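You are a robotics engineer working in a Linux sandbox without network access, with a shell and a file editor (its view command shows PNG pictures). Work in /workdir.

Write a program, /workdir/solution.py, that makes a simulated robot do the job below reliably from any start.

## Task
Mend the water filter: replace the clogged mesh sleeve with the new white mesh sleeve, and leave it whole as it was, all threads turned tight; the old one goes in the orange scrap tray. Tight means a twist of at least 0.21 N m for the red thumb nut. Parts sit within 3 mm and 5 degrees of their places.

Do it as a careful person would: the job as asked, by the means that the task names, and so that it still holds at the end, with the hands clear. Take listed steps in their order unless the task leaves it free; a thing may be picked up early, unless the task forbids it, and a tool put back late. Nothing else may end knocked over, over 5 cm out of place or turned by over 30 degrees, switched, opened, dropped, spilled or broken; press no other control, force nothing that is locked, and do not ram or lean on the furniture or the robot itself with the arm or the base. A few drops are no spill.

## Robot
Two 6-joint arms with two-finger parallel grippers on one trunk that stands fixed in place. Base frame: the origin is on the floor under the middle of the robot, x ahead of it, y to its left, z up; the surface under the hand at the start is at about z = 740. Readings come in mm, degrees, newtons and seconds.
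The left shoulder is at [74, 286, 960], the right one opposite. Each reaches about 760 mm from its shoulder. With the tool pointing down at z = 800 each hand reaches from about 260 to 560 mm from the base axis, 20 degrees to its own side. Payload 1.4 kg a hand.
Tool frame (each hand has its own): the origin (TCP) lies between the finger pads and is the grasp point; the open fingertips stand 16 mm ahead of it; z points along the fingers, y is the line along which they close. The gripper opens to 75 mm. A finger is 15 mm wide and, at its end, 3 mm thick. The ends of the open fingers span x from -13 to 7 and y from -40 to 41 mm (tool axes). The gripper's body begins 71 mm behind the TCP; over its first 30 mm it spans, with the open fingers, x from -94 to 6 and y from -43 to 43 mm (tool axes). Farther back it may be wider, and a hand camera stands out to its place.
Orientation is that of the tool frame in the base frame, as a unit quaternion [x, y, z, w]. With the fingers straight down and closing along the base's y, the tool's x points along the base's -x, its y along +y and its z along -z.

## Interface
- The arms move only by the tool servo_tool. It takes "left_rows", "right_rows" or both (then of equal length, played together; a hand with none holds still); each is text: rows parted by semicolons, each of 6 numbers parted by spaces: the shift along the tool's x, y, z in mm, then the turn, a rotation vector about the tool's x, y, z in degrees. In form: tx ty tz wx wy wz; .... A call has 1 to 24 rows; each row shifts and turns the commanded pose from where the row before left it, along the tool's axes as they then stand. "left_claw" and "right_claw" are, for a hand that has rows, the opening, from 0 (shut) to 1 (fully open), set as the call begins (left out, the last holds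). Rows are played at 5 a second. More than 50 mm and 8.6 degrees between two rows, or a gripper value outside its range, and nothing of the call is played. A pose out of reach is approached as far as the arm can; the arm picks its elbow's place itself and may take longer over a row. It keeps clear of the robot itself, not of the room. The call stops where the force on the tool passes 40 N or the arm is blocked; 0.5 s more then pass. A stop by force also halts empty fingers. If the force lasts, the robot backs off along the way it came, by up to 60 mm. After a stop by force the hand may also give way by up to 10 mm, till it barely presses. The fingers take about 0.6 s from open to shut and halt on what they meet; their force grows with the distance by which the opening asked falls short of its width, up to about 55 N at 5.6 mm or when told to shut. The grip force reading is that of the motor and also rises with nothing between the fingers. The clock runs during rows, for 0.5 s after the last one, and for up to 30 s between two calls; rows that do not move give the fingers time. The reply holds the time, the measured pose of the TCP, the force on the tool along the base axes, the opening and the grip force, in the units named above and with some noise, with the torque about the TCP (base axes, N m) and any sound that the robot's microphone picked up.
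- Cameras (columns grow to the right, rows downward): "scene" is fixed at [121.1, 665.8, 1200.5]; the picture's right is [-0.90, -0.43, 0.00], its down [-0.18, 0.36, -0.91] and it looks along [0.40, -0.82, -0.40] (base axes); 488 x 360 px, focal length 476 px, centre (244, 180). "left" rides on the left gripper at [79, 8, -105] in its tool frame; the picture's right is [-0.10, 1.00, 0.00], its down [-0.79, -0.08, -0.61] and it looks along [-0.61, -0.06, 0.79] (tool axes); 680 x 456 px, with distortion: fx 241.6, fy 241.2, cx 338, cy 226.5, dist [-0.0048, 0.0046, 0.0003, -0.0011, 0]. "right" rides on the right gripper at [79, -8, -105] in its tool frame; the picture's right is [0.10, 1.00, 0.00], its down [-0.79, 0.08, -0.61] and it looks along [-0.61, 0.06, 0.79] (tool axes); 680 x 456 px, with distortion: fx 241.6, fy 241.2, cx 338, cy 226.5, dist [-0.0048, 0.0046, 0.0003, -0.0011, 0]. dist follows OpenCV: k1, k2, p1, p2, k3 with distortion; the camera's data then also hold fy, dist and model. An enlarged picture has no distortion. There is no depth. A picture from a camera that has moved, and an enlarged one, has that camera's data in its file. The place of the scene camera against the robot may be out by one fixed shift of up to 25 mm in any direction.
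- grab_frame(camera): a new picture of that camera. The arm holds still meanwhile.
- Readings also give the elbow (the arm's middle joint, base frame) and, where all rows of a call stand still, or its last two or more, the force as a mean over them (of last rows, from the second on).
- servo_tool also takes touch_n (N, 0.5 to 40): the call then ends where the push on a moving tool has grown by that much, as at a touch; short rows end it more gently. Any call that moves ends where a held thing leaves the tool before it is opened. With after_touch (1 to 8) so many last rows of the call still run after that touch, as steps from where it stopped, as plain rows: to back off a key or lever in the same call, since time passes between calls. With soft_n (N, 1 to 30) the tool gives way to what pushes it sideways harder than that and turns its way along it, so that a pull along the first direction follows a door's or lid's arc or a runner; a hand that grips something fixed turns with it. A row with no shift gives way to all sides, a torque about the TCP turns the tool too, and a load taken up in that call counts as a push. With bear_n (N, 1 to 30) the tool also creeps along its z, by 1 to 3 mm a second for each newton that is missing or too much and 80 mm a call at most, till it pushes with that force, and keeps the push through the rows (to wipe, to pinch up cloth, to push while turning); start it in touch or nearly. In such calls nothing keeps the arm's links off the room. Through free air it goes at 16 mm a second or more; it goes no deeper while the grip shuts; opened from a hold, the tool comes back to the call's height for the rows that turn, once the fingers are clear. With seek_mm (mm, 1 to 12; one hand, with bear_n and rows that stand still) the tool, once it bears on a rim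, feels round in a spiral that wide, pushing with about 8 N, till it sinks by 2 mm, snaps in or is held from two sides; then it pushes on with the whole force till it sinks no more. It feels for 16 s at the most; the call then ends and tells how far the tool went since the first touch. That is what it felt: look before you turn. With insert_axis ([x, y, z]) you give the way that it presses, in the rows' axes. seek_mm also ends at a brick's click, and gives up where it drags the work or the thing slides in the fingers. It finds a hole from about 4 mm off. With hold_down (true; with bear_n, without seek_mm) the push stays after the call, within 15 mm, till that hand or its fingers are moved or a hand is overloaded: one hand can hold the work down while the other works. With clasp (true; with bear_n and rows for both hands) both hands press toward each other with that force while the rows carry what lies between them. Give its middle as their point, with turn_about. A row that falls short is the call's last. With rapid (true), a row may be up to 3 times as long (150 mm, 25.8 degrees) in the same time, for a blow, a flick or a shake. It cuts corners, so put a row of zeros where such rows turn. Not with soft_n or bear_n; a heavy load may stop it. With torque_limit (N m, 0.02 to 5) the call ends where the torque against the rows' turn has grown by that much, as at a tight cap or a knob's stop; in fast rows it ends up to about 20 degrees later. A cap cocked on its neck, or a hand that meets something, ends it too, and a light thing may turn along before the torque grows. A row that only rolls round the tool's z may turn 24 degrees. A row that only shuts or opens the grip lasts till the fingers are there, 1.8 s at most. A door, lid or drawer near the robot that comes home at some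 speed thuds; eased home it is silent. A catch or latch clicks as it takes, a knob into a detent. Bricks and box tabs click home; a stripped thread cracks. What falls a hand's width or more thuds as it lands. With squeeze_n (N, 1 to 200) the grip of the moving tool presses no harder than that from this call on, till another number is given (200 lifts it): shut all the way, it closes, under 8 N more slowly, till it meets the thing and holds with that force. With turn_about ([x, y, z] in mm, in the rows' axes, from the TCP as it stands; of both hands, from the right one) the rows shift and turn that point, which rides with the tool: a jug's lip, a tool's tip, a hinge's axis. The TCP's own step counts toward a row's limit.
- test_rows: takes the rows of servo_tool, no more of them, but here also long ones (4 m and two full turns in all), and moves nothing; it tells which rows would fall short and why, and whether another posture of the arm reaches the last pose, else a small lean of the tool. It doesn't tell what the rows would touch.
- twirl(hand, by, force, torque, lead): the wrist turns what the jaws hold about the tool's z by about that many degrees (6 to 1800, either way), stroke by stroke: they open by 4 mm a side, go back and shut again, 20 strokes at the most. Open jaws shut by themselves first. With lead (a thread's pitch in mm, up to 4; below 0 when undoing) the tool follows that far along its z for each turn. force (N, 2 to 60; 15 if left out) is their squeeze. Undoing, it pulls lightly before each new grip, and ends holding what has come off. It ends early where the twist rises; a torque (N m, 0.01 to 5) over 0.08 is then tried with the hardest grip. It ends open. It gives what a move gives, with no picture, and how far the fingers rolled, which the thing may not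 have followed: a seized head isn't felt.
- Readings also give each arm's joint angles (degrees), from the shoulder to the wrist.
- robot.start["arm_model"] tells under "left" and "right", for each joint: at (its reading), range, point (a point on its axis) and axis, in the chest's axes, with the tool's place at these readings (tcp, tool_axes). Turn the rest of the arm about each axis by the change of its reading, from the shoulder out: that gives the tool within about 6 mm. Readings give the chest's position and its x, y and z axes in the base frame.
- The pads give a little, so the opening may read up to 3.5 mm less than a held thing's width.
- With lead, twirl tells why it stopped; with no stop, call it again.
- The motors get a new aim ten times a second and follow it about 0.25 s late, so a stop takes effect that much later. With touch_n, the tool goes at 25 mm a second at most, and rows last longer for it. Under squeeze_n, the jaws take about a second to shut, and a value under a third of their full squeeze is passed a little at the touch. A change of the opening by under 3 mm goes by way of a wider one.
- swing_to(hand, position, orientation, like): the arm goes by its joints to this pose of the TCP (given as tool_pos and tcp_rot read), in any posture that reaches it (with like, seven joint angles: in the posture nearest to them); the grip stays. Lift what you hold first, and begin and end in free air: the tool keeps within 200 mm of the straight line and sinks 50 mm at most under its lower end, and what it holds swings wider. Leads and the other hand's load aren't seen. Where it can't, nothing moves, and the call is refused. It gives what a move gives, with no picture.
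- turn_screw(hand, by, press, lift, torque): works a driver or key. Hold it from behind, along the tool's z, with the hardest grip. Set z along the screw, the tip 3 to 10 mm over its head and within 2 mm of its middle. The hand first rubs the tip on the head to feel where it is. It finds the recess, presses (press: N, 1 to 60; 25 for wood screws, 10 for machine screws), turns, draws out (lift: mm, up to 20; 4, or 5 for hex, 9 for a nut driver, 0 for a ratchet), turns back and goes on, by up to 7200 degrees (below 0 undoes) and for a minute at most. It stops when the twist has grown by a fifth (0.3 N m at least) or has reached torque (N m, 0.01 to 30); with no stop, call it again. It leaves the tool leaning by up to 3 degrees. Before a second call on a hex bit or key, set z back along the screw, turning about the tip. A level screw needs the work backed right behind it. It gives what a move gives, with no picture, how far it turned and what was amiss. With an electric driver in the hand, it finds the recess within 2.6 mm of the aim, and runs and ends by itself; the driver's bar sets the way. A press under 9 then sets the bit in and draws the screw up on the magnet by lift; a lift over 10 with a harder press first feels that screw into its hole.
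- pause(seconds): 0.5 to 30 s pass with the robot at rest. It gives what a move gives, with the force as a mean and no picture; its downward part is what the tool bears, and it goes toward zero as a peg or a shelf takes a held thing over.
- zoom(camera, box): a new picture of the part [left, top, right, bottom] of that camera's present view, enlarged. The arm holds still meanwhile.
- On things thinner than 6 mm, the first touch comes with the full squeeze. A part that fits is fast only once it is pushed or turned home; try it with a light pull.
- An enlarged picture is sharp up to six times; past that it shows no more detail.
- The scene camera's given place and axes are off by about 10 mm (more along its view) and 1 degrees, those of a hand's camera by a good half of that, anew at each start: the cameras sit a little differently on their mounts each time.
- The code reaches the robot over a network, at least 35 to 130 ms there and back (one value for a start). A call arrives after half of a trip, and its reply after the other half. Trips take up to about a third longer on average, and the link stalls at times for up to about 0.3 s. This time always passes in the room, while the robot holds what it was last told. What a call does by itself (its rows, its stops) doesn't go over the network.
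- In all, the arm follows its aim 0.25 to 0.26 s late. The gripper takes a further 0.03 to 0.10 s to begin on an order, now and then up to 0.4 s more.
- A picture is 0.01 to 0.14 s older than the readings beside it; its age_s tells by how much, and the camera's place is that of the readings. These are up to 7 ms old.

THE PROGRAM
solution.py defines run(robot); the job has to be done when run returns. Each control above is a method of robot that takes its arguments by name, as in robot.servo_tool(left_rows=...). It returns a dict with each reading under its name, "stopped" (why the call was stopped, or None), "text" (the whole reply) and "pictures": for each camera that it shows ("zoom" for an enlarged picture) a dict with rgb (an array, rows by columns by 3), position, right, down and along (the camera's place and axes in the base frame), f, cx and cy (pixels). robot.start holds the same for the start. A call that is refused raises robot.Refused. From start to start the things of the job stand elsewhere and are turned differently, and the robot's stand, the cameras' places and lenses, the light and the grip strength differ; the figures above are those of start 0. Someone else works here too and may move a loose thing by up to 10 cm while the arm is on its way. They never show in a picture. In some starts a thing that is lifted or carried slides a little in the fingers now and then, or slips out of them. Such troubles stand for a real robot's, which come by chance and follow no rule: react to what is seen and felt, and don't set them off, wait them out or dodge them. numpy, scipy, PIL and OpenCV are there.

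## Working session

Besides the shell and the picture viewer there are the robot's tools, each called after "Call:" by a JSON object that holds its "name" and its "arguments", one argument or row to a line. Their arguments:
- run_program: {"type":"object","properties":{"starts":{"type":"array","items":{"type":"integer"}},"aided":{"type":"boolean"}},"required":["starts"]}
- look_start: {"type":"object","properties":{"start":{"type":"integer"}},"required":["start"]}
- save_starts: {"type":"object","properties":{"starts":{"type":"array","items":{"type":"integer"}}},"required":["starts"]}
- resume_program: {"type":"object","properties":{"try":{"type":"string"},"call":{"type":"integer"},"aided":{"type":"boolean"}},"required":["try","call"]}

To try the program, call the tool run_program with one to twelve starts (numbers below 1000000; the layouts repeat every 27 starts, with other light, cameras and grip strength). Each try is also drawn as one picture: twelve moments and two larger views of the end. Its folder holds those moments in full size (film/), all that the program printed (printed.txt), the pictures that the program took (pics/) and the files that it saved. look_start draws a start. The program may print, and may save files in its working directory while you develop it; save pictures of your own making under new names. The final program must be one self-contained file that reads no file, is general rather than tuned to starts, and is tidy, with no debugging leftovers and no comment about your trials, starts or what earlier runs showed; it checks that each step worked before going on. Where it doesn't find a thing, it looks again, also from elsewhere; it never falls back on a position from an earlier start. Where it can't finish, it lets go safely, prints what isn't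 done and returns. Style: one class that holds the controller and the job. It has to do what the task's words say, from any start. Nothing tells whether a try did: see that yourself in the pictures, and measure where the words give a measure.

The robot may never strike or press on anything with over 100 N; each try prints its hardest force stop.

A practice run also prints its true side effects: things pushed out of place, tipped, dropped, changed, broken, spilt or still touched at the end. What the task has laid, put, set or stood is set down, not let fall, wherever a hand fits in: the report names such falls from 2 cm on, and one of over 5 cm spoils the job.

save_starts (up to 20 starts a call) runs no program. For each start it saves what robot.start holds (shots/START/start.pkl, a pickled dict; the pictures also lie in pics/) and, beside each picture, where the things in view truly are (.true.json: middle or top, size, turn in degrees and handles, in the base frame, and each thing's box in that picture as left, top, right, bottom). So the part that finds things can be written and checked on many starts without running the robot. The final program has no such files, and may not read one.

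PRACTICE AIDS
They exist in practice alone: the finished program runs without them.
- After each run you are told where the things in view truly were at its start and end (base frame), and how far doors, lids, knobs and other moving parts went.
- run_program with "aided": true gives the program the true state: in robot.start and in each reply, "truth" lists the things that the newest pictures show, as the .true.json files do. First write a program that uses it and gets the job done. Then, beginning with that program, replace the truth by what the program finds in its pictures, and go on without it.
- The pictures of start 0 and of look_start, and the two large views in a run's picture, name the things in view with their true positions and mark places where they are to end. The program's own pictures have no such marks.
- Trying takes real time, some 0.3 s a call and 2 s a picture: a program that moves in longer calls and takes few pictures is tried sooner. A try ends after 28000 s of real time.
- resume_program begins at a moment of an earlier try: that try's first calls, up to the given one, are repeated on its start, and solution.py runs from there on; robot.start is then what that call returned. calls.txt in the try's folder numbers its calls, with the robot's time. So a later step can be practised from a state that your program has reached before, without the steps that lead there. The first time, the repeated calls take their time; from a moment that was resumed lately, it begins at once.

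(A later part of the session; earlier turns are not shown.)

View /workdir/dev/m.png

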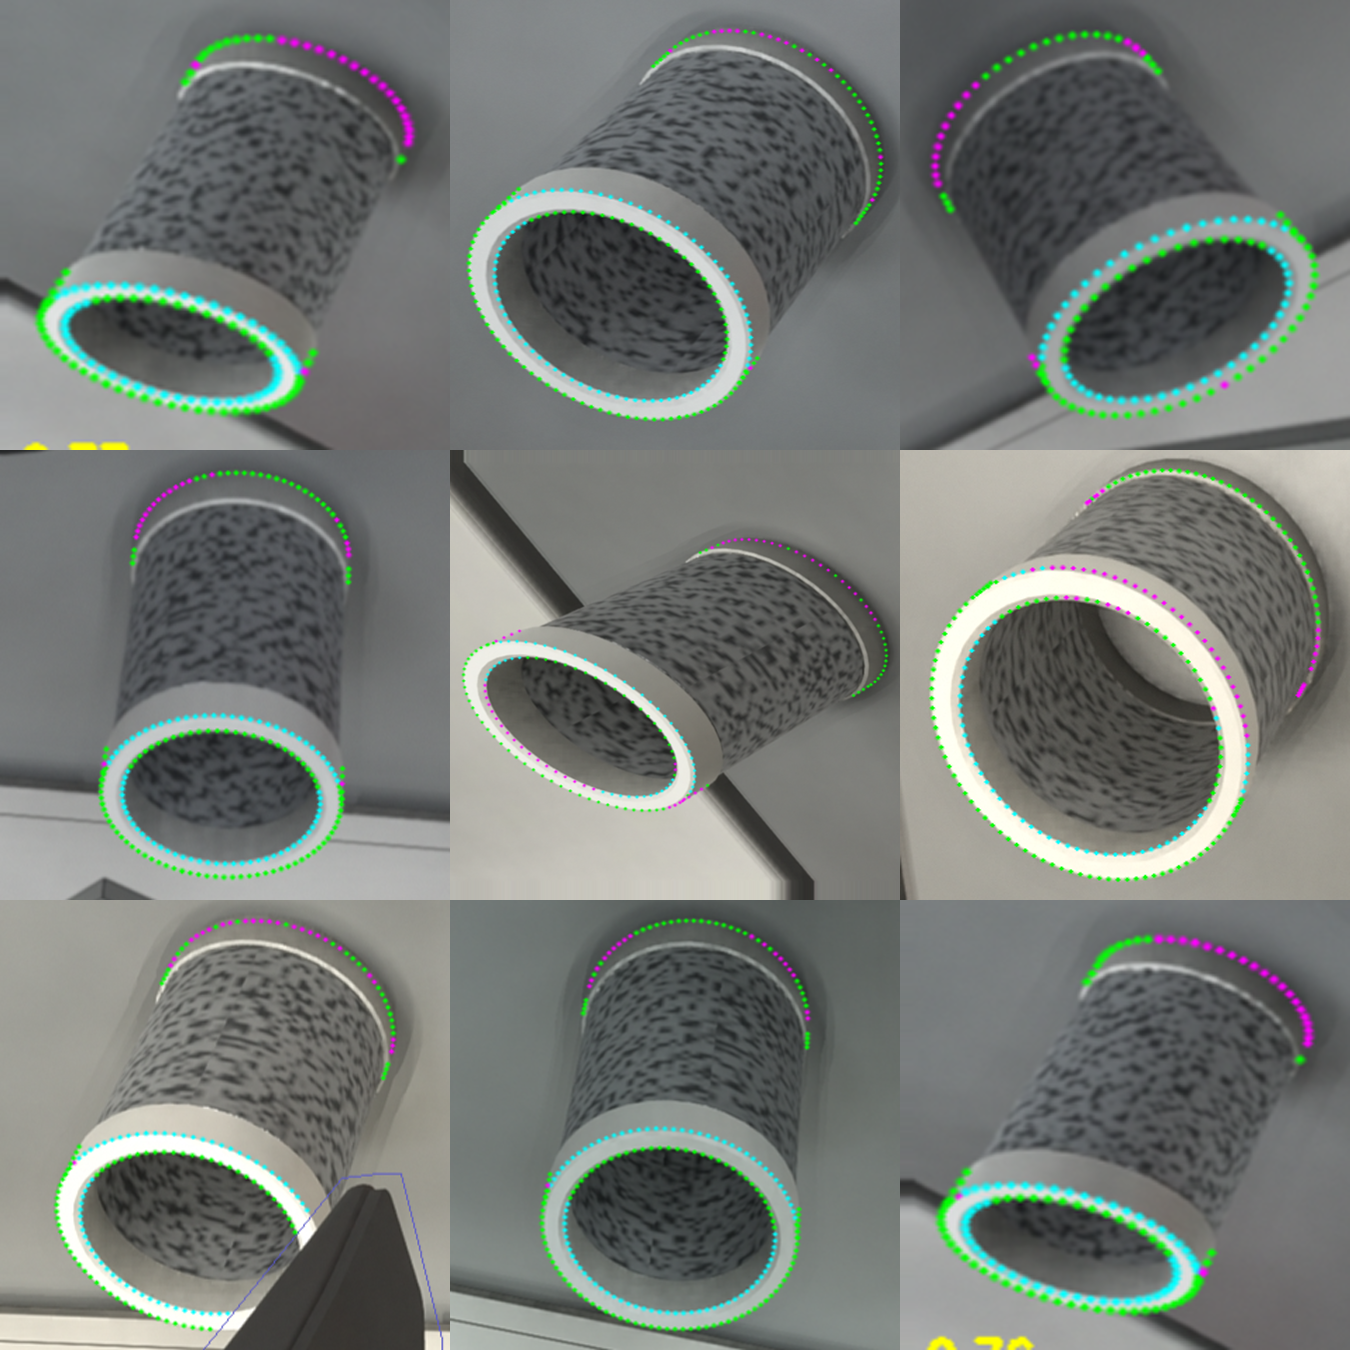

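```bash
cd /workdir; wc -l src/*.py dev/*.py; cat src/a_geom.py src/b_vision.py src/c_model.py
```

```text
   115 src/a_geom.py
   270 src/b_vision.py
    46 src/c_model.py
   270 src/d_ctrl.py
   307 src/e_job.py
    17 dev/ana.py
    31 dev/ba.py
    19 dev/cal1.py
    27 dev/cal2.py
    30 dev/cal3.py
    17 dev/d1.py
    30 dev/d2.py
    21 dev/d3.py
    35 dev/dims.py
   150 dev/eng.py
    51 dev/fing.py
    23 dev/fit1.py
    10 dev/fric.py
    68 dev/harness.py
  1008 dev/job.py
    26 dev/kin.py
    21 dev/lay.py
    10 dev/lg.py
    36 dev/lib0.py
    14 dev/mont.py
    29 dev/sur.py
    15 dev/t1.py
    21 dev/t2.py
    17 dev/t3.py
  2734 total
from types import SimpleNamespace as Bag

import cv2
import numpy as np
from scipy.spatial.transform import Rotation

HANDS = {"left": 1, "right": -1}
TABLE = 740.0
DEG = np.pi / 180


# ---------------------------------------------------------------- poses (mm, degrees)

def pose(shift=(0, 0, 0), turn=(0, 0, 0)):
    """The 4 x 4 pose of a shift and a rotation vector."""
    T = np.eye(4)
    T[:3, :3] = cv2.Rodrigues(np.asarray(turn, float) * DEG)[0]
    T[:3, 3] = shift
    return T


def step(x):
    return pose(x[:3], x[3:])


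def unstep(T):
    """Shift and rotation vector of a pose that turns by less than half a turn."""
    axis = np.array([T[2, 1] - T[1, 2], T[0, 2] - T[2, 0], T[1, 0] - T[0, 1]])
    size = np.linalg.norm(axis)
    angle = np.arctan2(size, T[0, 0] + T[1, 1] + T[2, 2] - 1)
    return np.concatenate([T[:3, 3], axis * angle / (DEG * max(size, 1e-12))])


def inv(T):
    out = np.eye(4)
    out[:3, :3] = T[:3, :3].T
    out[:3, 3] = -T[:3, :3].T @ T[:3, 3]
    return out


def apply(T, points):
    return np.asarray(points, float) @ T[:3, :3].T + T[:3, 3]


def frame(axes, origin):
    """The pose with these (nearly orthogonal) axes."""
    u, _, vt = np.linalg.svd(np.transpose(axes))
    T = pose(origin)
    T[:3, :3] = u @ vt
    return T


def from_quaternion(position, quaternion):
    return pose(position, Rotation.from_quat(quaternion).as_rotvec() / DEG)


def quaternion_of(T):
    return [float(value) for value in Rotation.from_matrix(T[:3, :3]).as_quat()]


def upright(position, yaw=0.0):
    return pose(position, (0, 0, yaw))


def yaw_of(T):
    return np.arctan2(T[1, 0], T[0, 0]) / DEG


def lean_of(T):
    return np.arccos(np.clip(T[2, 2], -1, 1)) / DEG


def wrap(angle, period=360):
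    return (angle + period / 2) % period - period / 2


def hand_pose(position, yaw, tilt=0.0):
    """The tool from above, its camera facing along yaw, the fingers leaning that way by tilt."""
    return upright(position, yaw) @ pose(turn=(0, 180 - tilt, 0))


def raised(T, height):
    return pose((0, 0, height)) @ T


# ---------------------------------------------------------------- kinematics

def forward(arm, q, jacobian=False):
    """The tool's pose at these joint angles, by the robot's own model."""
    T, axes, points = np.eye(4), [], []
    for point, axis, angle in zip(arm.points, arm.axes, q - arm.home):
        if jacobian:
            axes.append(T[:3, :3] @ axis)
            points.append(apply(T, point))
        joint = pose(point, axis * angle)
        joint[:3, 3] -= joint[:3, :3] @ point
        T = T @ joint
    T = T @ arm.tool
    if not jacobian:
        return T
    return T, np.vstack([np.cross(axes, T[:3, 3] - points).T * DEG, np.transpose(axes)])


def inverse(arm, goal, q):
    """The joint angles near q that give this pose, or None."""
    q = np.array(q, float)
    for _ in range(25):
        T, J = forward(arm, q, True)
        miss = np.concatenate([goal[:3, 3] - T[:3, 3], unstep(goal @ inv(T))[3:]])
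        if np.abs(miss).max() < 1e-3:
            return q
        change = np.linalg.solve(J, miss)
        q += change / max(1, np.abs(change).max() / 25)
        q[2] = max(q[2], 18)
    return None


# ---------------------------------------------------------------- solids and their edges

def tube(colour, radius, low, high, bore=0.0, at=(0, 0), edges="tbs"):
    """An upright cylinder. Edges: top, bottom, sides, and the bore's inner rim."""
    return Bag(round=True, colour=colour, radius=radius, low=low, high=high, bore=bore,
               at=np.array(at, float), edges=edges)


def block(colour, low, high, edges=True):
    return Bag(round=False, colour=colour, low=np.array(low, float), high=np.array(high, float),
               edges=edges)


def ray_hits(solid, eye, rays):
    """How far along each ray from the eye the solid begins."""
    with np.errstate(all="ignore"):
        if solid.round:
            a, b = (solid.low - eye[2]) / rays[:, 2], (solid.high - eye[2]) / rays[:, 2]
            off = eye[:2] - solid.at
            square, along = (rays[:, :2] ** 2).sum(1), rays[:, :2] @ off

            def crossings(radius):
                root = np.sqrt(along ** 2 - square * (off @ off - radius ** 2))
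                return (-along - root) / square, (-along + root) / square

            near, far = crossings(solid.radius)
            near, far = np.maximum(np.minimum(a, b), near), np.minimum(np.maximum(a, b), far)
            if solid.bore:
                a, b = crossings(solid.bore)
                near = np.where((near > a) & (near < b), b, near)
        else:
            a, b = (solid.low - eye) / rays, (solid.high - eye) / rays
            near, far = np.minimum(a, b).max(1), np.maximum(a, b).min(1)
        return np.where((near < far) & (near > 0), near, np.inf)


def line_points(a, b, spacing):
    length = np.linalg.norm(b - a)
    count = max(2, int(length / spacing))
    share = (np.arange(count)[:, None] + 0.5) / count
    return np.hstack([a + (b - a) * share, np.tile((b - a) / length, (count, 1))])


def ring_points(centre, radius, height, spacing):
    count = max(16, int(2 * np.pi * radius / spacing))
    angle = np.arange(count) * 2 * np.pi / count
    x, y, zero = np.cos(angle), np.sin(angle), np.zeros(count)
    return np.column_stack([centre[0] + radius * x, centre[1] + radius * y, zero + height, -y, x, zero])


def outline(solid, eye, spacing):
    """Points on the solid's edges as seen from the eye, each with its tangent."""
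    found = [np.zeros((0, 6))]
    if solid.round:
        for edge, radius, height in (("t", solid.radius, solid.high), ("b", solid.radius, solid.low),
                                     ("i", solid.bore, solid.high)):
            if edge in solid.edges:
                found.append(ring_points(solid.at, radius, height, spacing))
        off = eye[:2] - solid.at
        if "s" in solid.edges and np.linalg.norm(off) > solid.radius:
            spread = np.arccos(solid.radius / np.linalg.norm(off))
            for angle in np.arctan2(off[1], off[0]) + np.array([-spread, spread]):
                xy = solid.at + solid.radius * np.array([np.cos(angle), np.sin(angle)])
                found.append(line_points(np.append(xy, solid.low), np.append(xy, solid.high), spacing))
    elif solid.edges:
        for corner in np.ndindex(2, 2, 2):
            start = np.where(corner, solid.high, solid.low)
            for axis in np.flatnonzero(np.array(corner) == 0):
                found.append(line_points(start, np.where(np.arange(3) == axis, solid.high, start), spacing))
    return np.vstack(found)


def project(view, points):
    """Pixels of points in the camera's frame."""
    return points[..., :2] / np.maximum(points[..., 2:], 1e-6) * view.f + view.centre


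def cast(view, bodies, pixels):
    """Depth and number (-1 for none) of the first solid at each pixel; bodies are (solids, pose)."""
    rays = np.column_stack([(pixels - view.centre) / view.f, np.ones(len(pixels))])
    hits = np.array([ray_hits(solid, inv(T)[:3, 3], rays @ T[:3, :3]) for solids, T in bodies for solid in solids])
    depth = hits.min(0)
    return depth, np.where(np.isfinite(depth), hits.argmin(0), -1)


def edge_pixels(view, T, edges):
    """Pixels and picture normals of edge points, and which of them lie in the picture."""
    points = apply(T, edges[:, :3])
    pixels = project(view, points)
    along = project(view, apply(T, edges[:, :3] + 0.1 * edges[:, 3:])) - pixels
    normals = along[:, ::-1] * [-1, 1] / np.maximum(np.linalg.norm(along, axis=1), 1e-9)[:, None]
    inside = (points[:, 2] > 20) & (pixels > 4).all(1) & (pixels < view.size - 5).all(1)
    return pixels, normals, inside


def sample(image, pixels):
    maps = np.asarray(pixels, np.float32)
    return cv2.remap(image, maps, None, cv2.INTER_LINEAR, borderMode=cv2.BORDER_REPLICATE)


def solid_edges(view, solids, T, others=()):
    """The visible edges of a body at pose T in the camera, with the change of colour across each."""
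    eye = inv(T)[:3, 3]
    spacing = np.clip(5 * np.linalg.norm(eye) / view.f, 0.8, 2.5)
    outlines = [outline(solid, eye, spacing) for solid in solids]
    edges = np.vstack(outlines)
    owner = np.repeat(np.arange(len(solids)), [len(o) for o in outlines])
    pixels, normals, keep = edge_pixels(view, T, edges)
    bodies = [(solids, T), *others]
    depth = apply(T, edges[:, :3])[:, 2]
    before_depth, before = cast(view, bodies, pixels - 2 * normals)
    after_depth, after = cast(view, bodies, pixels + 2 * normals)
    keep &= cast(view, bodies, pixels)[0] > depth - 0.3
    keep &= ((before == owner) | (after == owner)) & (np.minimum(before_depth, after_depth) > depth - 8)
    keep &= sample(view.hidden, pixels[None])[0] == 0
    colours = np.array([COLOURS[s.colour] for body, _ in bodies for s in body] + [COLOURS["steel"]])
    change = colours[after] - colours[before]
    size = np.linalg.norm(change, axis=1)
    return Bag(points=edges[keep, :3], pixels=pixels[keep], normals=normals[keep], owner=owner[keep],
               change=(change / np.maximum(size, 1e-6)[:, None])[keep], signed=size[keep] > 0.1)


def finger_edges(view, T):
    """The outline of both black fingers, for the tool at pose T in the camera."""
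    edges = []
    for side in (1, -1):
        corners = (FINGER + [0, view.opening / 2, 0]) * [1, side, 1]
        edges += [line_points(a, b, 0.8)[1:-1] * [1, 1, 1, side, side, side] for a, b in zip(corners, corners[1:])]
    edges = np.vstack(edges)
    pixels, normals, keep = edge_pixels(view, T, edges)
    return Bag(points=edges[keep, :3], pixels=pixels[keep], normals=normals[keep], owner=np.zeros(keep.sum(), int),
               change=np.tile([1.0, 0, 0], (keep.sum(), 1)), signed=np.ones(keep.sum(), bool))


def finger_mask(view, T):
    """Where the fingers and the gripper hide the picture."""
    mask = np.zeros(view.rgb.shape[:2], np.uint8)
    shapes = [GRIPPER] + [(np.vstack([FINGER, FINGER_ROOT]) + [0, view.opening / 2, 0]) * [1, side, 1]
                          for side in (1, -1)]
    for corners in shapes:
        cv2.fillPoly(mask, [np.round(project(view, apply(T, corners))).astype(np.int32)], 255)
    return cv2.dilate(mask, np.ones((3, 3), np.uint8), iterations=2 + int(view.f / 200))


# ---------------------------------------------------------------- fitting edges to a picture

def tints(rgb):
    """Brightness, redness and yellowness, on a scale that doesn't depend on the light."""
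    return np.log(rgb + 25) @ np.array([[1 / 3, 1, 0.5], [1 / 3, -1, 0.5], [1 / 3, 0, -1]], np.float32)


def edge_response(view, edges, reach):
    """The picture across each edge, up to reach pixels either way, and how edge-like each place is."""
    across = edges.pixels[:, None] + edges.normals[:, None] * np.arange(-reach - 1, reach + 2)[None, :, None]
    along = edges.normals[:, None, ::-1] * [1.5, -1.5]
    profile = sum(sample(view.smooth, across + k * along) for k in (-1, 0, 1)) / 3
    tint = tints(profile)
    rise = tint[:, 2:] - tint[:, :-2]
    response = np.where(edges.signed[:, None], (rise * edges.change[:, None]).sum(2), np.abs(rise[..., 0]))
    return profile[:, 2:] - profile[:, :-2], response


def match_edges(view, edges, reach):
    """For each edge point, the distance along its normal to the picture's edge, and that edge's strength."""
    slope, response = edge_response(view, edges, reach + 3)
    middle, offsets = response[:, 3:-3], np.arange(-reach, reach + 1)
    peak = (middle >= response[:, 2:-4]) & (middle >= response[:, 4:-2])
    score = peak * np.sqrt(np.maximum(middle, 0)) * np.exp(-0.5 * (offsets / (0.8 * reach)) ** 2)
    row, best = np.arange(len(score)), score.argmax(1) + 3
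    strength = np.where(score.max(1) > 0, response[row, best], 0)
    steep = (slope * slope[row, best][:, None]).sum(2)
    best = best + np.argmax([steep[row, best + k] for k in range(-2, 3)], 0) - 2
    a, b, c = (steep[row, best + k] for k in (-1, 0, 1))
    return best - reach - 3 + np.clip(0.5 * (a - c) / np.minimum(a - 2 * b + c, -1e-9), -0.5, 0.5), strength


def best_shift(view, edges, reach):
    """The shift of all edges in the picture, up to reach pixels, at which they match best."""
    span = int(1.5 * reach) + 3
    response = np.clip(edge_response(view, edges, span)[1], 0, 0.15) * np.where(edges.signed, 1, 0.4)[:, None]
    response = cv2.GaussianBlur(response.astype(np.float32), (9, 1), 2)
    grid = np.arange(-reach, reach + 1, 2.0)
    shifts = np.stack(np.meshgrid(grid, grid), -1).reshape(-1, 2)
    columns = np.round(shifts @ edges.normals.T + span).astype(int)
    return shifts[response[np.arange(len(response)), columns].sum(1).argmax()]


def fit_edges(view, edges_at, T, sigma, slack, noise=2.0):
    """Refines the pose T of a body in the camera until its edges lie on the picture's.

    sigma is the doubt about T along and about the body's axes, slack how far off (mm) it may be in the picture.
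    """
    prior, stiffness, failed = T, np.diag(1 / np.square(sigma)), Bag(T=T, share=0.0)
    edges = edges_at(T)
    if len(edges.points) < 12:
        return failed
    scale = view.f / apply(T, edges.points)[:, 2].mean()
    if slack * scale > 8:
        T = pose(np.append(best_shift(view, edges, int(min(slack * scale, 110))) / scale, 0)) @ T
    for reach in (20, 14, 10, 7, 5, 3, 3)[0 if slack > 12 else 2:]:
        edges = edges_at(T)
        if len(edges.points) < 12:
            return failed
        distance, strength = match_edges(view, edges, reach)
        found = edges.pixels + edges.normals * distance[:, None]
        trust = np.clip(strength / 0.15, 0, 1) * (strength > 0.03) * np.where(edges.signed, 1, 0.4) / noise ** 2
        for turn in range(4):
            points = apply(T, edges.points)
            miss = ((found - project(view, points)) * edges.normals).sum(1)
            pull = np.column_stack([edges.normals, -(edges.normals * points[:, :2]).sum(1) / points[:, 2]])
            pull = (pull * view.f / points[:, 2:]) @ T[:3, :3]
            J = np.hstack([pull, np.cross(edges.points, pull) * DEG])
            weight = trust / (1 + (miss / max(reach / (2 + turn), 0.8)) ** 2) ** 2
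            info, force = J.T @ (J * weight[:, None]), J.T @ (weight * miss)
            change = np.linalg.solve(info + stiffness, force - stiffness @ unstep(inv(prior) @ T))
            T = T @ step(change)
    good = (np.abs(miss) < max(1.5, 0.35 * scale)) & (strength > 0.04)
    share = good[edges.signed].mean() if edges.signed.sum() >= 12 else 0.0
    return Bag(T=T, share=share, info=info, force=force - info @ change, edges=edges, good=good, found=found)


def top_view(view, height, low, high):
    """The picture laid on the plane at this height, one pixel a mm from low to high (x, y), and what of it was seen."""
    x, y = np.meshgrid(np.arange(low[0], high[0]), np.arange(low[1], high[1]), indexing="ij")
    points = apply(inv(view.camera), np.stack([x, y, np.full(x.shape, height)], -1))
    pixels = project(view, points)
    seen = (points[..., 2] > 30) & (pixels > 0).all(2) & (pixels < view.size - 1).all(2)
    return tints(sample(view.smooth, pixels)), seen & (sample(view.hidden, pixels) == 0)


def disc_score(tint, seen, colour, inner, outer):
    """At each place of a top view, how well the circle of radius inner has this colour against that of radius outer."""
    level = np.where(seen, tint @ (np.array(COLOURS[colour]) / np.linalg.norm(COLOURS[colour])), np.nan)
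    pad = int(max(inner, outer)) + 1
    level = np.pad(level.astype(np.float32), pad, constant_values=np.nan)
    total = 0
    for angle in np.arange(24) * np.pi / 12:
        a, b = (pad + np.round(r * np.array([np.cos(angle), np.sin(angle)])).astype(int) for r in (inner, outer))
        rise = level[a[0]:, a[1]:][:seen.shape[0], :seen.shape[1]] - level[b[0]:, b[1]:][:seen.shape[0], :seen.shape[1]]
        total = total + np.clip(np.nan_to_num(rise) / (0.4 * np.linalg.norm(COLOURS[colour])), -1, 1)
    return total / 24


def peaks(score, least, count):
    """The best places of a score map, at least 15 pixels apart."""
    score = cv2.GaussianBlur(score.astype(np.float32), (0, 0), 1.0)
    places = np.argwhere((score >= cv2.dilate(score, np.ones((31, 31), np.uint8))) & (score > least))
    return places[np.argsort(-score[tuple(places.T)])][:count]


def mark(colour, height, on, offs, y=0.0):
    """A level disc or ring on a part: its colour and place, a radius on it and radii off it."""
    return Bag(colour=colour, height=height, on=on, offs=offs, y=y)


def likely_places(view, marks, slack=1, floor=TABLE, count=4):
    """The upright poses on this floor at which a picture best shows these marks."""
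    maps = []
    for m in marks:
        tint, seen = top_view(view, floor + m.height, *AREA)
        score = np.mean([disc_score(tint, seen, m.colour, m.on, off) for off in m.offs], 0).astype(np.float32)
        score = cv2.GaussianBlur(np.maximum(score, 0) ** 2, (0, 0), 1.0)
        maps.append(0.2 * score + 0.8 * cv2.GaussianBlur(cv2.dilate(score, np.ones((slack, slack), np.uint8)), (0, 0), 2))
    yaws = np.arange(-90, 90, 4) if any(m.y for m in marks) else np.zeros(1)
    scores = np.array([np.mean([np.roll(score, np.round(m.y * np.array([np.sin(a), -np.cos(a)])).astype(int), (0, 1))
                                for m, score in zip(marks, maps)], 0) for a in yaws * DEG])
    return [upright((*(cell + AREA[0]), floor), yaws[scores[:, cell[0], cell[1]].argmax()])
            for cell in peaks(scores.max(0), 0.09, count)]


# ---------------------------------------------------------------- the robot and the parts

JOINTS = [0, 1, 3, 4, 5, 6]
CHEST = np.array([0.0, 0.0, 960.0])
PIVOT = pose((400, 0, TABLE))
LAG = np.array([0.28, 0.95, 0.65, 0.7, 0.5, 0.5])
SAG = np.array([0.0, 0.0, -0.28, 0.25, 0.0, 0.0])
BACKLASH = np.array([-0.13, 0.0, 0.0, 0.0, 0.0, -0.07])
DOUBT = np.array([15, 15, 3, 0.3, 0.3, 3] + [1.5, 1.5, 1.5, 4, 4, 4] + [6, 6, 6, 0.7, 0.7, 0.7])
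STRAY = np.diag(np.square([0.3, 0.3, 0.3, 0.1, 0.1, 0.1]))
FULL_OPENING = 75.0

FINGER = np.array([[6.57, 14.74, -30], [6.45, 7.55, -12.69], [5.6, 3.01, 15.5], [5.6, 0.16, 15.7],
                   [-7.7, -0.33, 12.23], [-39.85, 1.37, -25]])
FINGER_ROOT = np.array([[-90, 0, -70], [7, 0, -70], [7, 36, -70], [7, 30, -48]])
GRIPPER = np.array([[7, -60, -62], [7, 60, -62], [-94, 60, -62], [-94, -60, -62]])
FINGER_SLICES = [(15, -8, 3), (0, -18, 6), (-13, -30, 8), (-30, -45, 14), (-48, -68, 28)]
SLAB = [block("black", (-110, -430, 810), (168, 430, 895))]
AREA = np.array([[150, -420], [660, 420]])

COLOURS = {"steel": (0, 0, 0), "black": (-1, 0, 0), "red": (-0.3, 1.4, 0.7), "brass": (-0.3, 0.25, 1),
           "blue": (-0.5, -0.6, -1.2), "white": (0.6, 0, 0), "mesh": (-0.3, 0, 0), "grime": (-0.7, 0.2, 0.4)}

STUD_Y = 70.0
BODY = [block("steel", (-54.5, -94.5, 0), (54.5, 94.5, 10)), tube("brass", 35.9, 10, 55),
        block("brass", (-58, -12, 14), (58, 12, 38), edges=False)]
BODY += [tube("brass", 11.9, 10, 56, at=(0, y), edges="bs") for y in (-STUD_Y, STUD_Y)]
BODY += [tube("white", 3.2, 56, 82, at=(0, y), edges="") for y in (-STUD_Y, STUD_Y)]

# grip: the height at which a part is held, depth: how far ahead of the TCP that point lies,
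# mark: the colour and height of a disc or ring on it, a radius on that and radii off it.
COVER = dict(solids=[tube("black", 29.4, 1.4, 53.7), block("black", (-13.9, -84.9, 1), (13.9, 84.9, 9.2))],
             width=58.8, grip=38, depth=2, marks=[mark("black", 53, 22, [36])] + [mark("black", 9, 9, [19], y) for y in (-74, 74)], round=False)
NUT = dict(solids=[tube("red", 14.65, 7.3, 18, bore=3.9, edges="tbsi"), tube("red", 7, 0, 7.3, edges=""),
                   tube("black", 3.9, 0, 17, edges="")],
           width=29.3, grip=13, depth=9, marks=[mark("red", 18, 8, [21])], round=True)
NEW_SLEEVE = dict(solids=[tube("white", 23, 66, 72, bore=19, edges="tsi"), tube("mesh", 22.5, 6, 66, bore=19.5, edges=""),
                          tube("white", 23, 0, 6, bore=19, edges="bs")],
                  width=46, grip=58, depth=2, marks=[mark("white", 72, 21, [15, 26])], round=True)
PARTS = {"left nut": (NUT, (0, STUD_Y, 64)), "right nut": (NUT, (0, -STUD_Y, 64)), "cover": (COVER, (0, 0, 55)),
         "new sleeve": (NEW_SLEEVE, None)}
WHOLE_MARKS = [mark("black", 109, 22, [36])] + [mark("red", 82, 8, [21], y) for y in (-STUD_Y, STUD_Y)]
PITCH = 1.25
NUT_TILT = 15.0
```

```bash
cd /workdir; cat src/d_ctrl.py
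```

```text
def eased(rows):
    """Shares of a way, for about so many rows at full pace, with a gentle end."""
    count = int(1.5 * rows) + 1
    return np.sin(np.arange(1, count + 1) / count * np.pi / 2)


def moved(solids, shift):
    """The same solids, shifted."""
    out = [Bag(**vars(solid)) for solid in solids]
    for solid in out:
        if solid.round:
            solid.at, solid.low, solid.high = solid.at + shift[:2], solid.low + shift[2], solid.high + shift[2]
        else:
            solid.low, solid.high = solid.low + shift, solid.high + shift
    return out


def corners_of(solids):
    return np.vstack([ring_points(s.at, s.radius, z, 1e3)[:, :3] for s in solids if s.round for z in (s.low, s.high)]
                     + [np.where(list(np.ndindex(2, 2, 2)), s.high, s.low) for s in solids if not s.round])


def distance_to(bodies, points):
    """How near any of the points comes to any of the bodies (solids, pose); below 0 if inside."""
    nearest = np.inf
    for solids, T in bodies:
        local = apply(inv(T), points)
        for s in solids:
            if s.round:
                gaps = np.column_stack([np.linalg.norm(local[:, :2] - s.at, axis=1) - s.radius,
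                                        np.maximum(s.low - local[:, 2], local[:, 2] - s.high)])
            else:
                gaps = np.maximum(s.low - local, local - s.high)
            nearest = min(nearest, (np.linalg.norm(np.maximum(gaps, 0), axis=1) + np.minimum(gaps.max(1), 0)).min())
    return nearest


def hand_points(opening):
    """Points on the outside of the fingers, the gripper and its camera, in the tool's frame."""
    points = [[x, side * (opening / 2 + y), z] for z, back, thick in FINGER_SLICES for side in (1, -1)
              for x in np.linspace(back, 7, 4) for y in (0, thick)]
    points += [[x, y, z] for x in (-94, -60, -25, 8) for y in (-50, -17, 17, 50) for z in (-66, -105)]
    points += [[x, y, z] for x in (35, 66, 110) for y in (-24, 0, 24) for z in (-95, -140)]
    return np.array(points, float)


def bare_table(view):
    """Which cells of the work area show smooth, bare steel."""
    tint, seen = top_view(view, TABLE, *AREA)
    tint = cv2.GaussianBlur(tint, (0, 0), 1.5)
    rough = np.linalg.norm(np.dstack([cv2.Sobel(tint, -1, 1, 0), cv2.Sobel(tint, -1, 0, 1)]), axis=2) / 8
    smooth = seen & (rough < 0.02)
    middle = np.s_[60:380, 170:-170]
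    if smooth[middle].sum() < 2000:
        return np.zeros_like(smooth)
    off = tint - np.median(tint[middle][smooth[middle]], 0)
    return smooth & (off[..., 0] > -0.6) & (np.abs(off[..., 1:]).max(2) < 0.14)


def true_tool(arm, q, sense, errors):
    """Where the tool really is at these joint readings, given the arm's errors (stand, joints, camera)."""
    return PIVOT @ step(errors[:6]) @ inv(PIVOT) @ forward(arm, q + errors[6:12] + BACKLASH * sense)


def true_mount(arm, errors):
    return step(errors[12:]) @ arm.mount


def calibrate(arm):
    """Fits the arm's errors to all that its camera has seen of its own fingers and of the filter."""
    def misses(errors):
        back = inv(true_mount(arm, errors))
        return np.array([unstep(s.back @ back @ (np.eye(4) if s.target is None else
                                                 inv(true_tool(arm, s.q, s.sense, errors)) @ s.target))
                         for s in arm.sightings])

    for turn in range(4):
        miss = misses(arm.errors)
        slopes = np.stack([(misses(arm.errors + 0.01 * e) - miss) / 0.01 for e in np.eye(18)], -1)
        info, force = np.diag(DOUBT ** -2.0), -arm.errors / DOUBT ** 2
        for s, m, J in zip(arm.sightings, miss, slopes):
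            weight = 1 / (1 + m @ s.info @ m / 60) if turn > 1 else 1
            info, force = info + weight * J.T @ s.info @ J, force + weight * J.T @ (s.force - s.info @ m)
        arm.errors = arm.errors + np.linalg.solve(info, force)


class Job:
    def __init__(self, robot):
        self.robot = robot
        self.arms = {hand: self.make_arm(hand) for hand in HANDS}
        self.filter = None
        self.bare = np.zeros(AREA[1] - AREA[0], bool)
        self.things = {name: Bag(name=name, **kind, T=None, arm=None, grasp=None, seat=seat)
                       for name, (kind, seat) in PARTS.items()}

    def make_arm(self, hand):
        start = self.robot.start
        model, picture = start["arm_model"][hand], start["pictures"][hand]
        home, limits, points, axes = (np.array(model[key], float)[JOINTS] for key in ("at", "range", "point", "axis"))
        reading = from_quaternion(start[hand + "_tool_pos"], start[hand + "_tcp_rot"])
        camera = frame([picture["right"], picture["down"], picture["along"]], picture["position"])
        arm = Bag(hand=hand, home=home, limits=limits, points=points + CHEST,
                  axes=axes / np.linalg.norm(axes, axis=1)[:, None],
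                  tool=frame(model["tool_axes"], model["tcp"] + CHEST), mount=inv(reading) @ camera,
                  lens=Bag(f=picture["f"], centre=np.array([picture["cx"], picture["cy"]])),
                  frame_size=np.array(picture["rgb"].shape[1::-1]), errors=np.zeros(18), sightings=[],
                  sense=np.zeros(6), parked=False, adrift=False, opening=start[hand + "_opening"], aim=reading)
        arm.q = inverse(arm, reading, home)
        arm.want, arm.order = arm.q.copy(), arm.q.copy()
        return arm

    # ------------------------------------------------------------ moving

    def note(self, reply):
        """Takes in the readings of a reply."""
        for hand, arm in self.arms.items():
            rough = np.array(reply[hand + "_joint angles"])[JOINTS]
            q = inverse(arm, from_quaternion(reply[hand + "_tool_pos"], reply[hand + "_tcp_rot"]), rough)
            q = rough if q is None else q
            travel = q - arm.q
            arm.sense = np.clip(arm.sense + np.sign(travel) * np.maximum(np.abs(travel) - 0.04, 0) / 0.13, -1, 1)
            arm.q, arm.opening = q, reply[hand + "_opening"]
            arm.force, arm.moment = np.array(reply[hand + "_force"]), np.array(reply[hand + "_moment"])
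        return reply

    def tool(self, arm, q=None):
        return true_tool(arm, arm.q if q is None else q, arm.sense, arm.errors)

    def solve(self, arm, goal, near=None):
        """The joint readings at which the tool really is at the goal, or None if that is out of reach."""
        goal = PIVOT @ inv(step(arm.errors[:6])) @ inv(PIVOT) @ goal
        if near is None:
            towards = goal[:2, 3] - arm.points[0, :2]
            heading = np.arctan2(towards[1], towards[0]) / DEG
            turn = wrap(heading - yaw_of(goal) + 180)
            near = np.array([heading, 30, 70, 80, 90, turn]) * [arm.axes[0, 2], 1, 1, 1, 1, arm.axes[0, 2]]
        offset = arm.errors[6:12] + BACKLASH * arm.sense
        q = inverse(arm, goal, near + offset)
        return None if q is None else q - offset

    def room(self, arm, q):
        """By how many degrees the joints stay clear of their limits and of a stretched elbow."""
        if q is None:
            return -90.0
        return min((q - arm.limits[:, 0]).min(), (arm.limits[:, 1] - q).min(), q[2] - 28)

    def send(self, arm, orders, opening=None, **options):
        """Plays a list of joint orders as rows."""
        rows, longest = [], 3 if options.get("rapid") else 1
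        for order in np.clip(orders, arm.limits[:, 0] + 0.4, arm.limits[:, 1] - 0.4):
            whole = unstep(inv(arm.aim) @ forward(arm, order))
            count = int(max(np.linalg.norm(whole[:3]) / 46, np.linalg.norm(whole[3:]) / 8.2) / longest) + 1
            for share in np.arange(1, count + 1) / count:
                row = np.round(unstep(inv(arm.aim) @ forward(arm, arm.order + share * (order - arm.order))), 3)
                rows.append(" ".join("%.3f" % value for value in row))
                arm.aim = arm.aim @ step(row)
            arm.order = order
        if opening is not None:
            options[arm.hand + "_claw"] = float(np.clip(opening / FULL_OPENING, 0, 1))
        for first in range(0, len(rows), 24):
            reply = self.note(self.robot.servo_tool(**{arm.hand + "_rows": ";".join(rows[first:first + 24])}, **options))
            if reply["stopped"] or "out of reach" in reply["text"]:
                arm.want, arm.order, arm.aim, arm.adrift = arm.q, arm.q, forward(arm, arm.q), True
                return False
        return True

    def anchor(self, arm):
        """Gives the robot the commanded pose anew, after a stop has left it uncertain."""
        self.note(self.robot.swing_to(hand=arm.hand, position=list(arm.aim[:3, 3]), orientation=quaternion_of(arm.aim),
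                                      like=list(np.insert(arm.order, 2, 0))))
        arm.adrift = False

    def follow(self, arm, path, rest=1, **options):
        """Moves through a list of joint angles, each joint's order leading by what its friction holds back."""
        orders, lead = [], arm.order - arm.want
        for q in path:
            travel = q - arm.want
            lead = lead + np.clip(np.abs(travel) / 0.1, 0, 1) * (SAG + LAG * np.sign(travel) - lead)
            arm.want = q
            orders.append(q + lead)
        return self.send(arm, orders + orders[-1:] * rest, **options)

    def line(self, arm, q, goal, pace):
        """Joint angles from q straight to the goal, about pace mm apart and closer at the end."""
        start, path = self.tool(arm, q), []
        whole = unstep(inv(start) @ goal)
        for share in eased(max(np.linalg.norm(whole[:3]), 4 * np.linalg.norm(whole[3:])) / pace):
            q = self.solve(arm, start @ step(share * whole), q)
            if q is None:
                raise RuntimeError("a pose is out of the %s arm's reach" % arm.hand)
            path.append(q)
        return path

    def glide(self, arm, goal, pace=15.0, **options):
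        return self.follow(arm, self.line(arm, arm.want, goal, pace), **options)

    def lift(self, arm, height, pace=15.0, **options):
        return self.glide(arm, raised(self.tool(arm, arm.want), height), pace, **options)

    def swing(self, arm, q, **options):
        """Moves joint by joint to these angles; for ways through free air."""
        start = arm.want
        way = np.linalg.norm(forward(arm, q)[:3, 3] - forward(arm, start)[:3, 3])
        shares = eased(max(way / 40, np.abs(q - start).max() / 8))
        arrived = self.follow(arm, [start + share * (q - start) for share in shares], **options)
        if arrived and arm.adrift:
            self.anchor(arm)
        return arrived

    def vantage(self, arm, position, yaw, least_tilt=0):
        """Joint angles for a look from this place, the hand leaning as far as its reach calls for; or None."""
        for tilt in range(least_tilt, 36, 7):
            q = self.solve(arm, hand_pose(position, yaw, tilt))
            if self.room(arm, q) > 2:
                return q
        return None

    def aim(self, arm, goal, points=((0, 0, 0),), tolerance=1.0, rise=10.0):
        """Comes down onto the goal, and again with a corrected aim until these points of the tool are on it.

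        The joints stick and jump in small moves, but a longer move repeats well.
        """
        shift = np.zeros(6)
        for _ in range(4):
            target = pose(goal[:3, 3]) @ step(shift) @ pose(-goal[:3, 3]) @ goal
            path = self.line(arm, arm.want, raised(target, rise), 15)
            self.follow(arm, path + self.line(arm, path[-1], target, 4))
            miss = apply(goal, points) - apply(self.tool(arm), points)
            if np.linalg.norm(miss[:, :2], axis=1).max() < tolerance and abs(miss[:, 2].mean()) < 2.5:
                return
            shift[:3] += 0.8 * miss.mean(0)
            shift[5] += 0.8 * wrap(yaw_of(goal) - yaw_of(self.tool(arm))) * (len(points) > 1)

    def grip(self, arm, opening, **options):
        rows = 2 + int(abs(opening - arm.opening) / 25)
        return self.send(arm, [arm.order] * rows, opening, **options)

    # ------------------------------------------------------------ looking

    def camera(self, arm):
        return self.tool(arm) @ true_mount(arm, arm.errors)

    def look(self, arm, points=None, margin=12):
        """A picture by this hand's camera, enlarged to these points with a margin in mm."""
        low, high = np.zeros(2), arm.frame_size
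        if points is not None:
            local = apply(inv(self.camera(arm)), points)
            pixels = np.clip(project(arm.lens, local), 0, arm.frame_size)
            pad = margin * arm.lens.f / max(local[:, 2].mean(), 50)
            middle = (pixels.min(0) + pixels.max(0)) / 2
            half = np.maximum(np.ptp(pixels, axis=0) / 2 + pad, arm.frame_size / 11)
            half = np.minimum((half / arm.frame_size).max(), 0.5) * arm.frame_size
            middle = np.clip(middle, half, arm.frame_size - half)
            low, high = middle - half, middle + half
        picture = self.robot.zoom(camera=arm.hand, box=[int(round(v)) for v in (*low, *high)])["pictures"]["zoom"]
        view = Bag(rgb=picture["rgb"], smooth=cv2.GaussianBlur(picture["rgb"].astype(np.float32), (0, 0), 0.7),
                   f=picture["f"], centre=np.array([picture["cx"], picture["cy"]]) - 0.5,
                   size=np.array(picture["rgb"].shape[1::-1]), opening=arm.opening, camera=self.camera(arm))
        view.hidden = finger_mask(view, inv(true_mount(arm, arm.errors)))
        return view

    def learn(self, arm, fit, target):
        """Adds a fitted pose, of the filter or (without a target) of the fingers, to the arm's calibration."""
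        soften = np.linalg.inv(np.eye(6) + fit.info @ STRAY * (0.05 if target is None else 1))
        arm.sightings.append(Bag(back=inv(fit.T), info=soften @ fit.info, force=soften @ fit.force,
                                 target=target, q=arm.q, sense=arm.sense))
        calibrate(arm)
```

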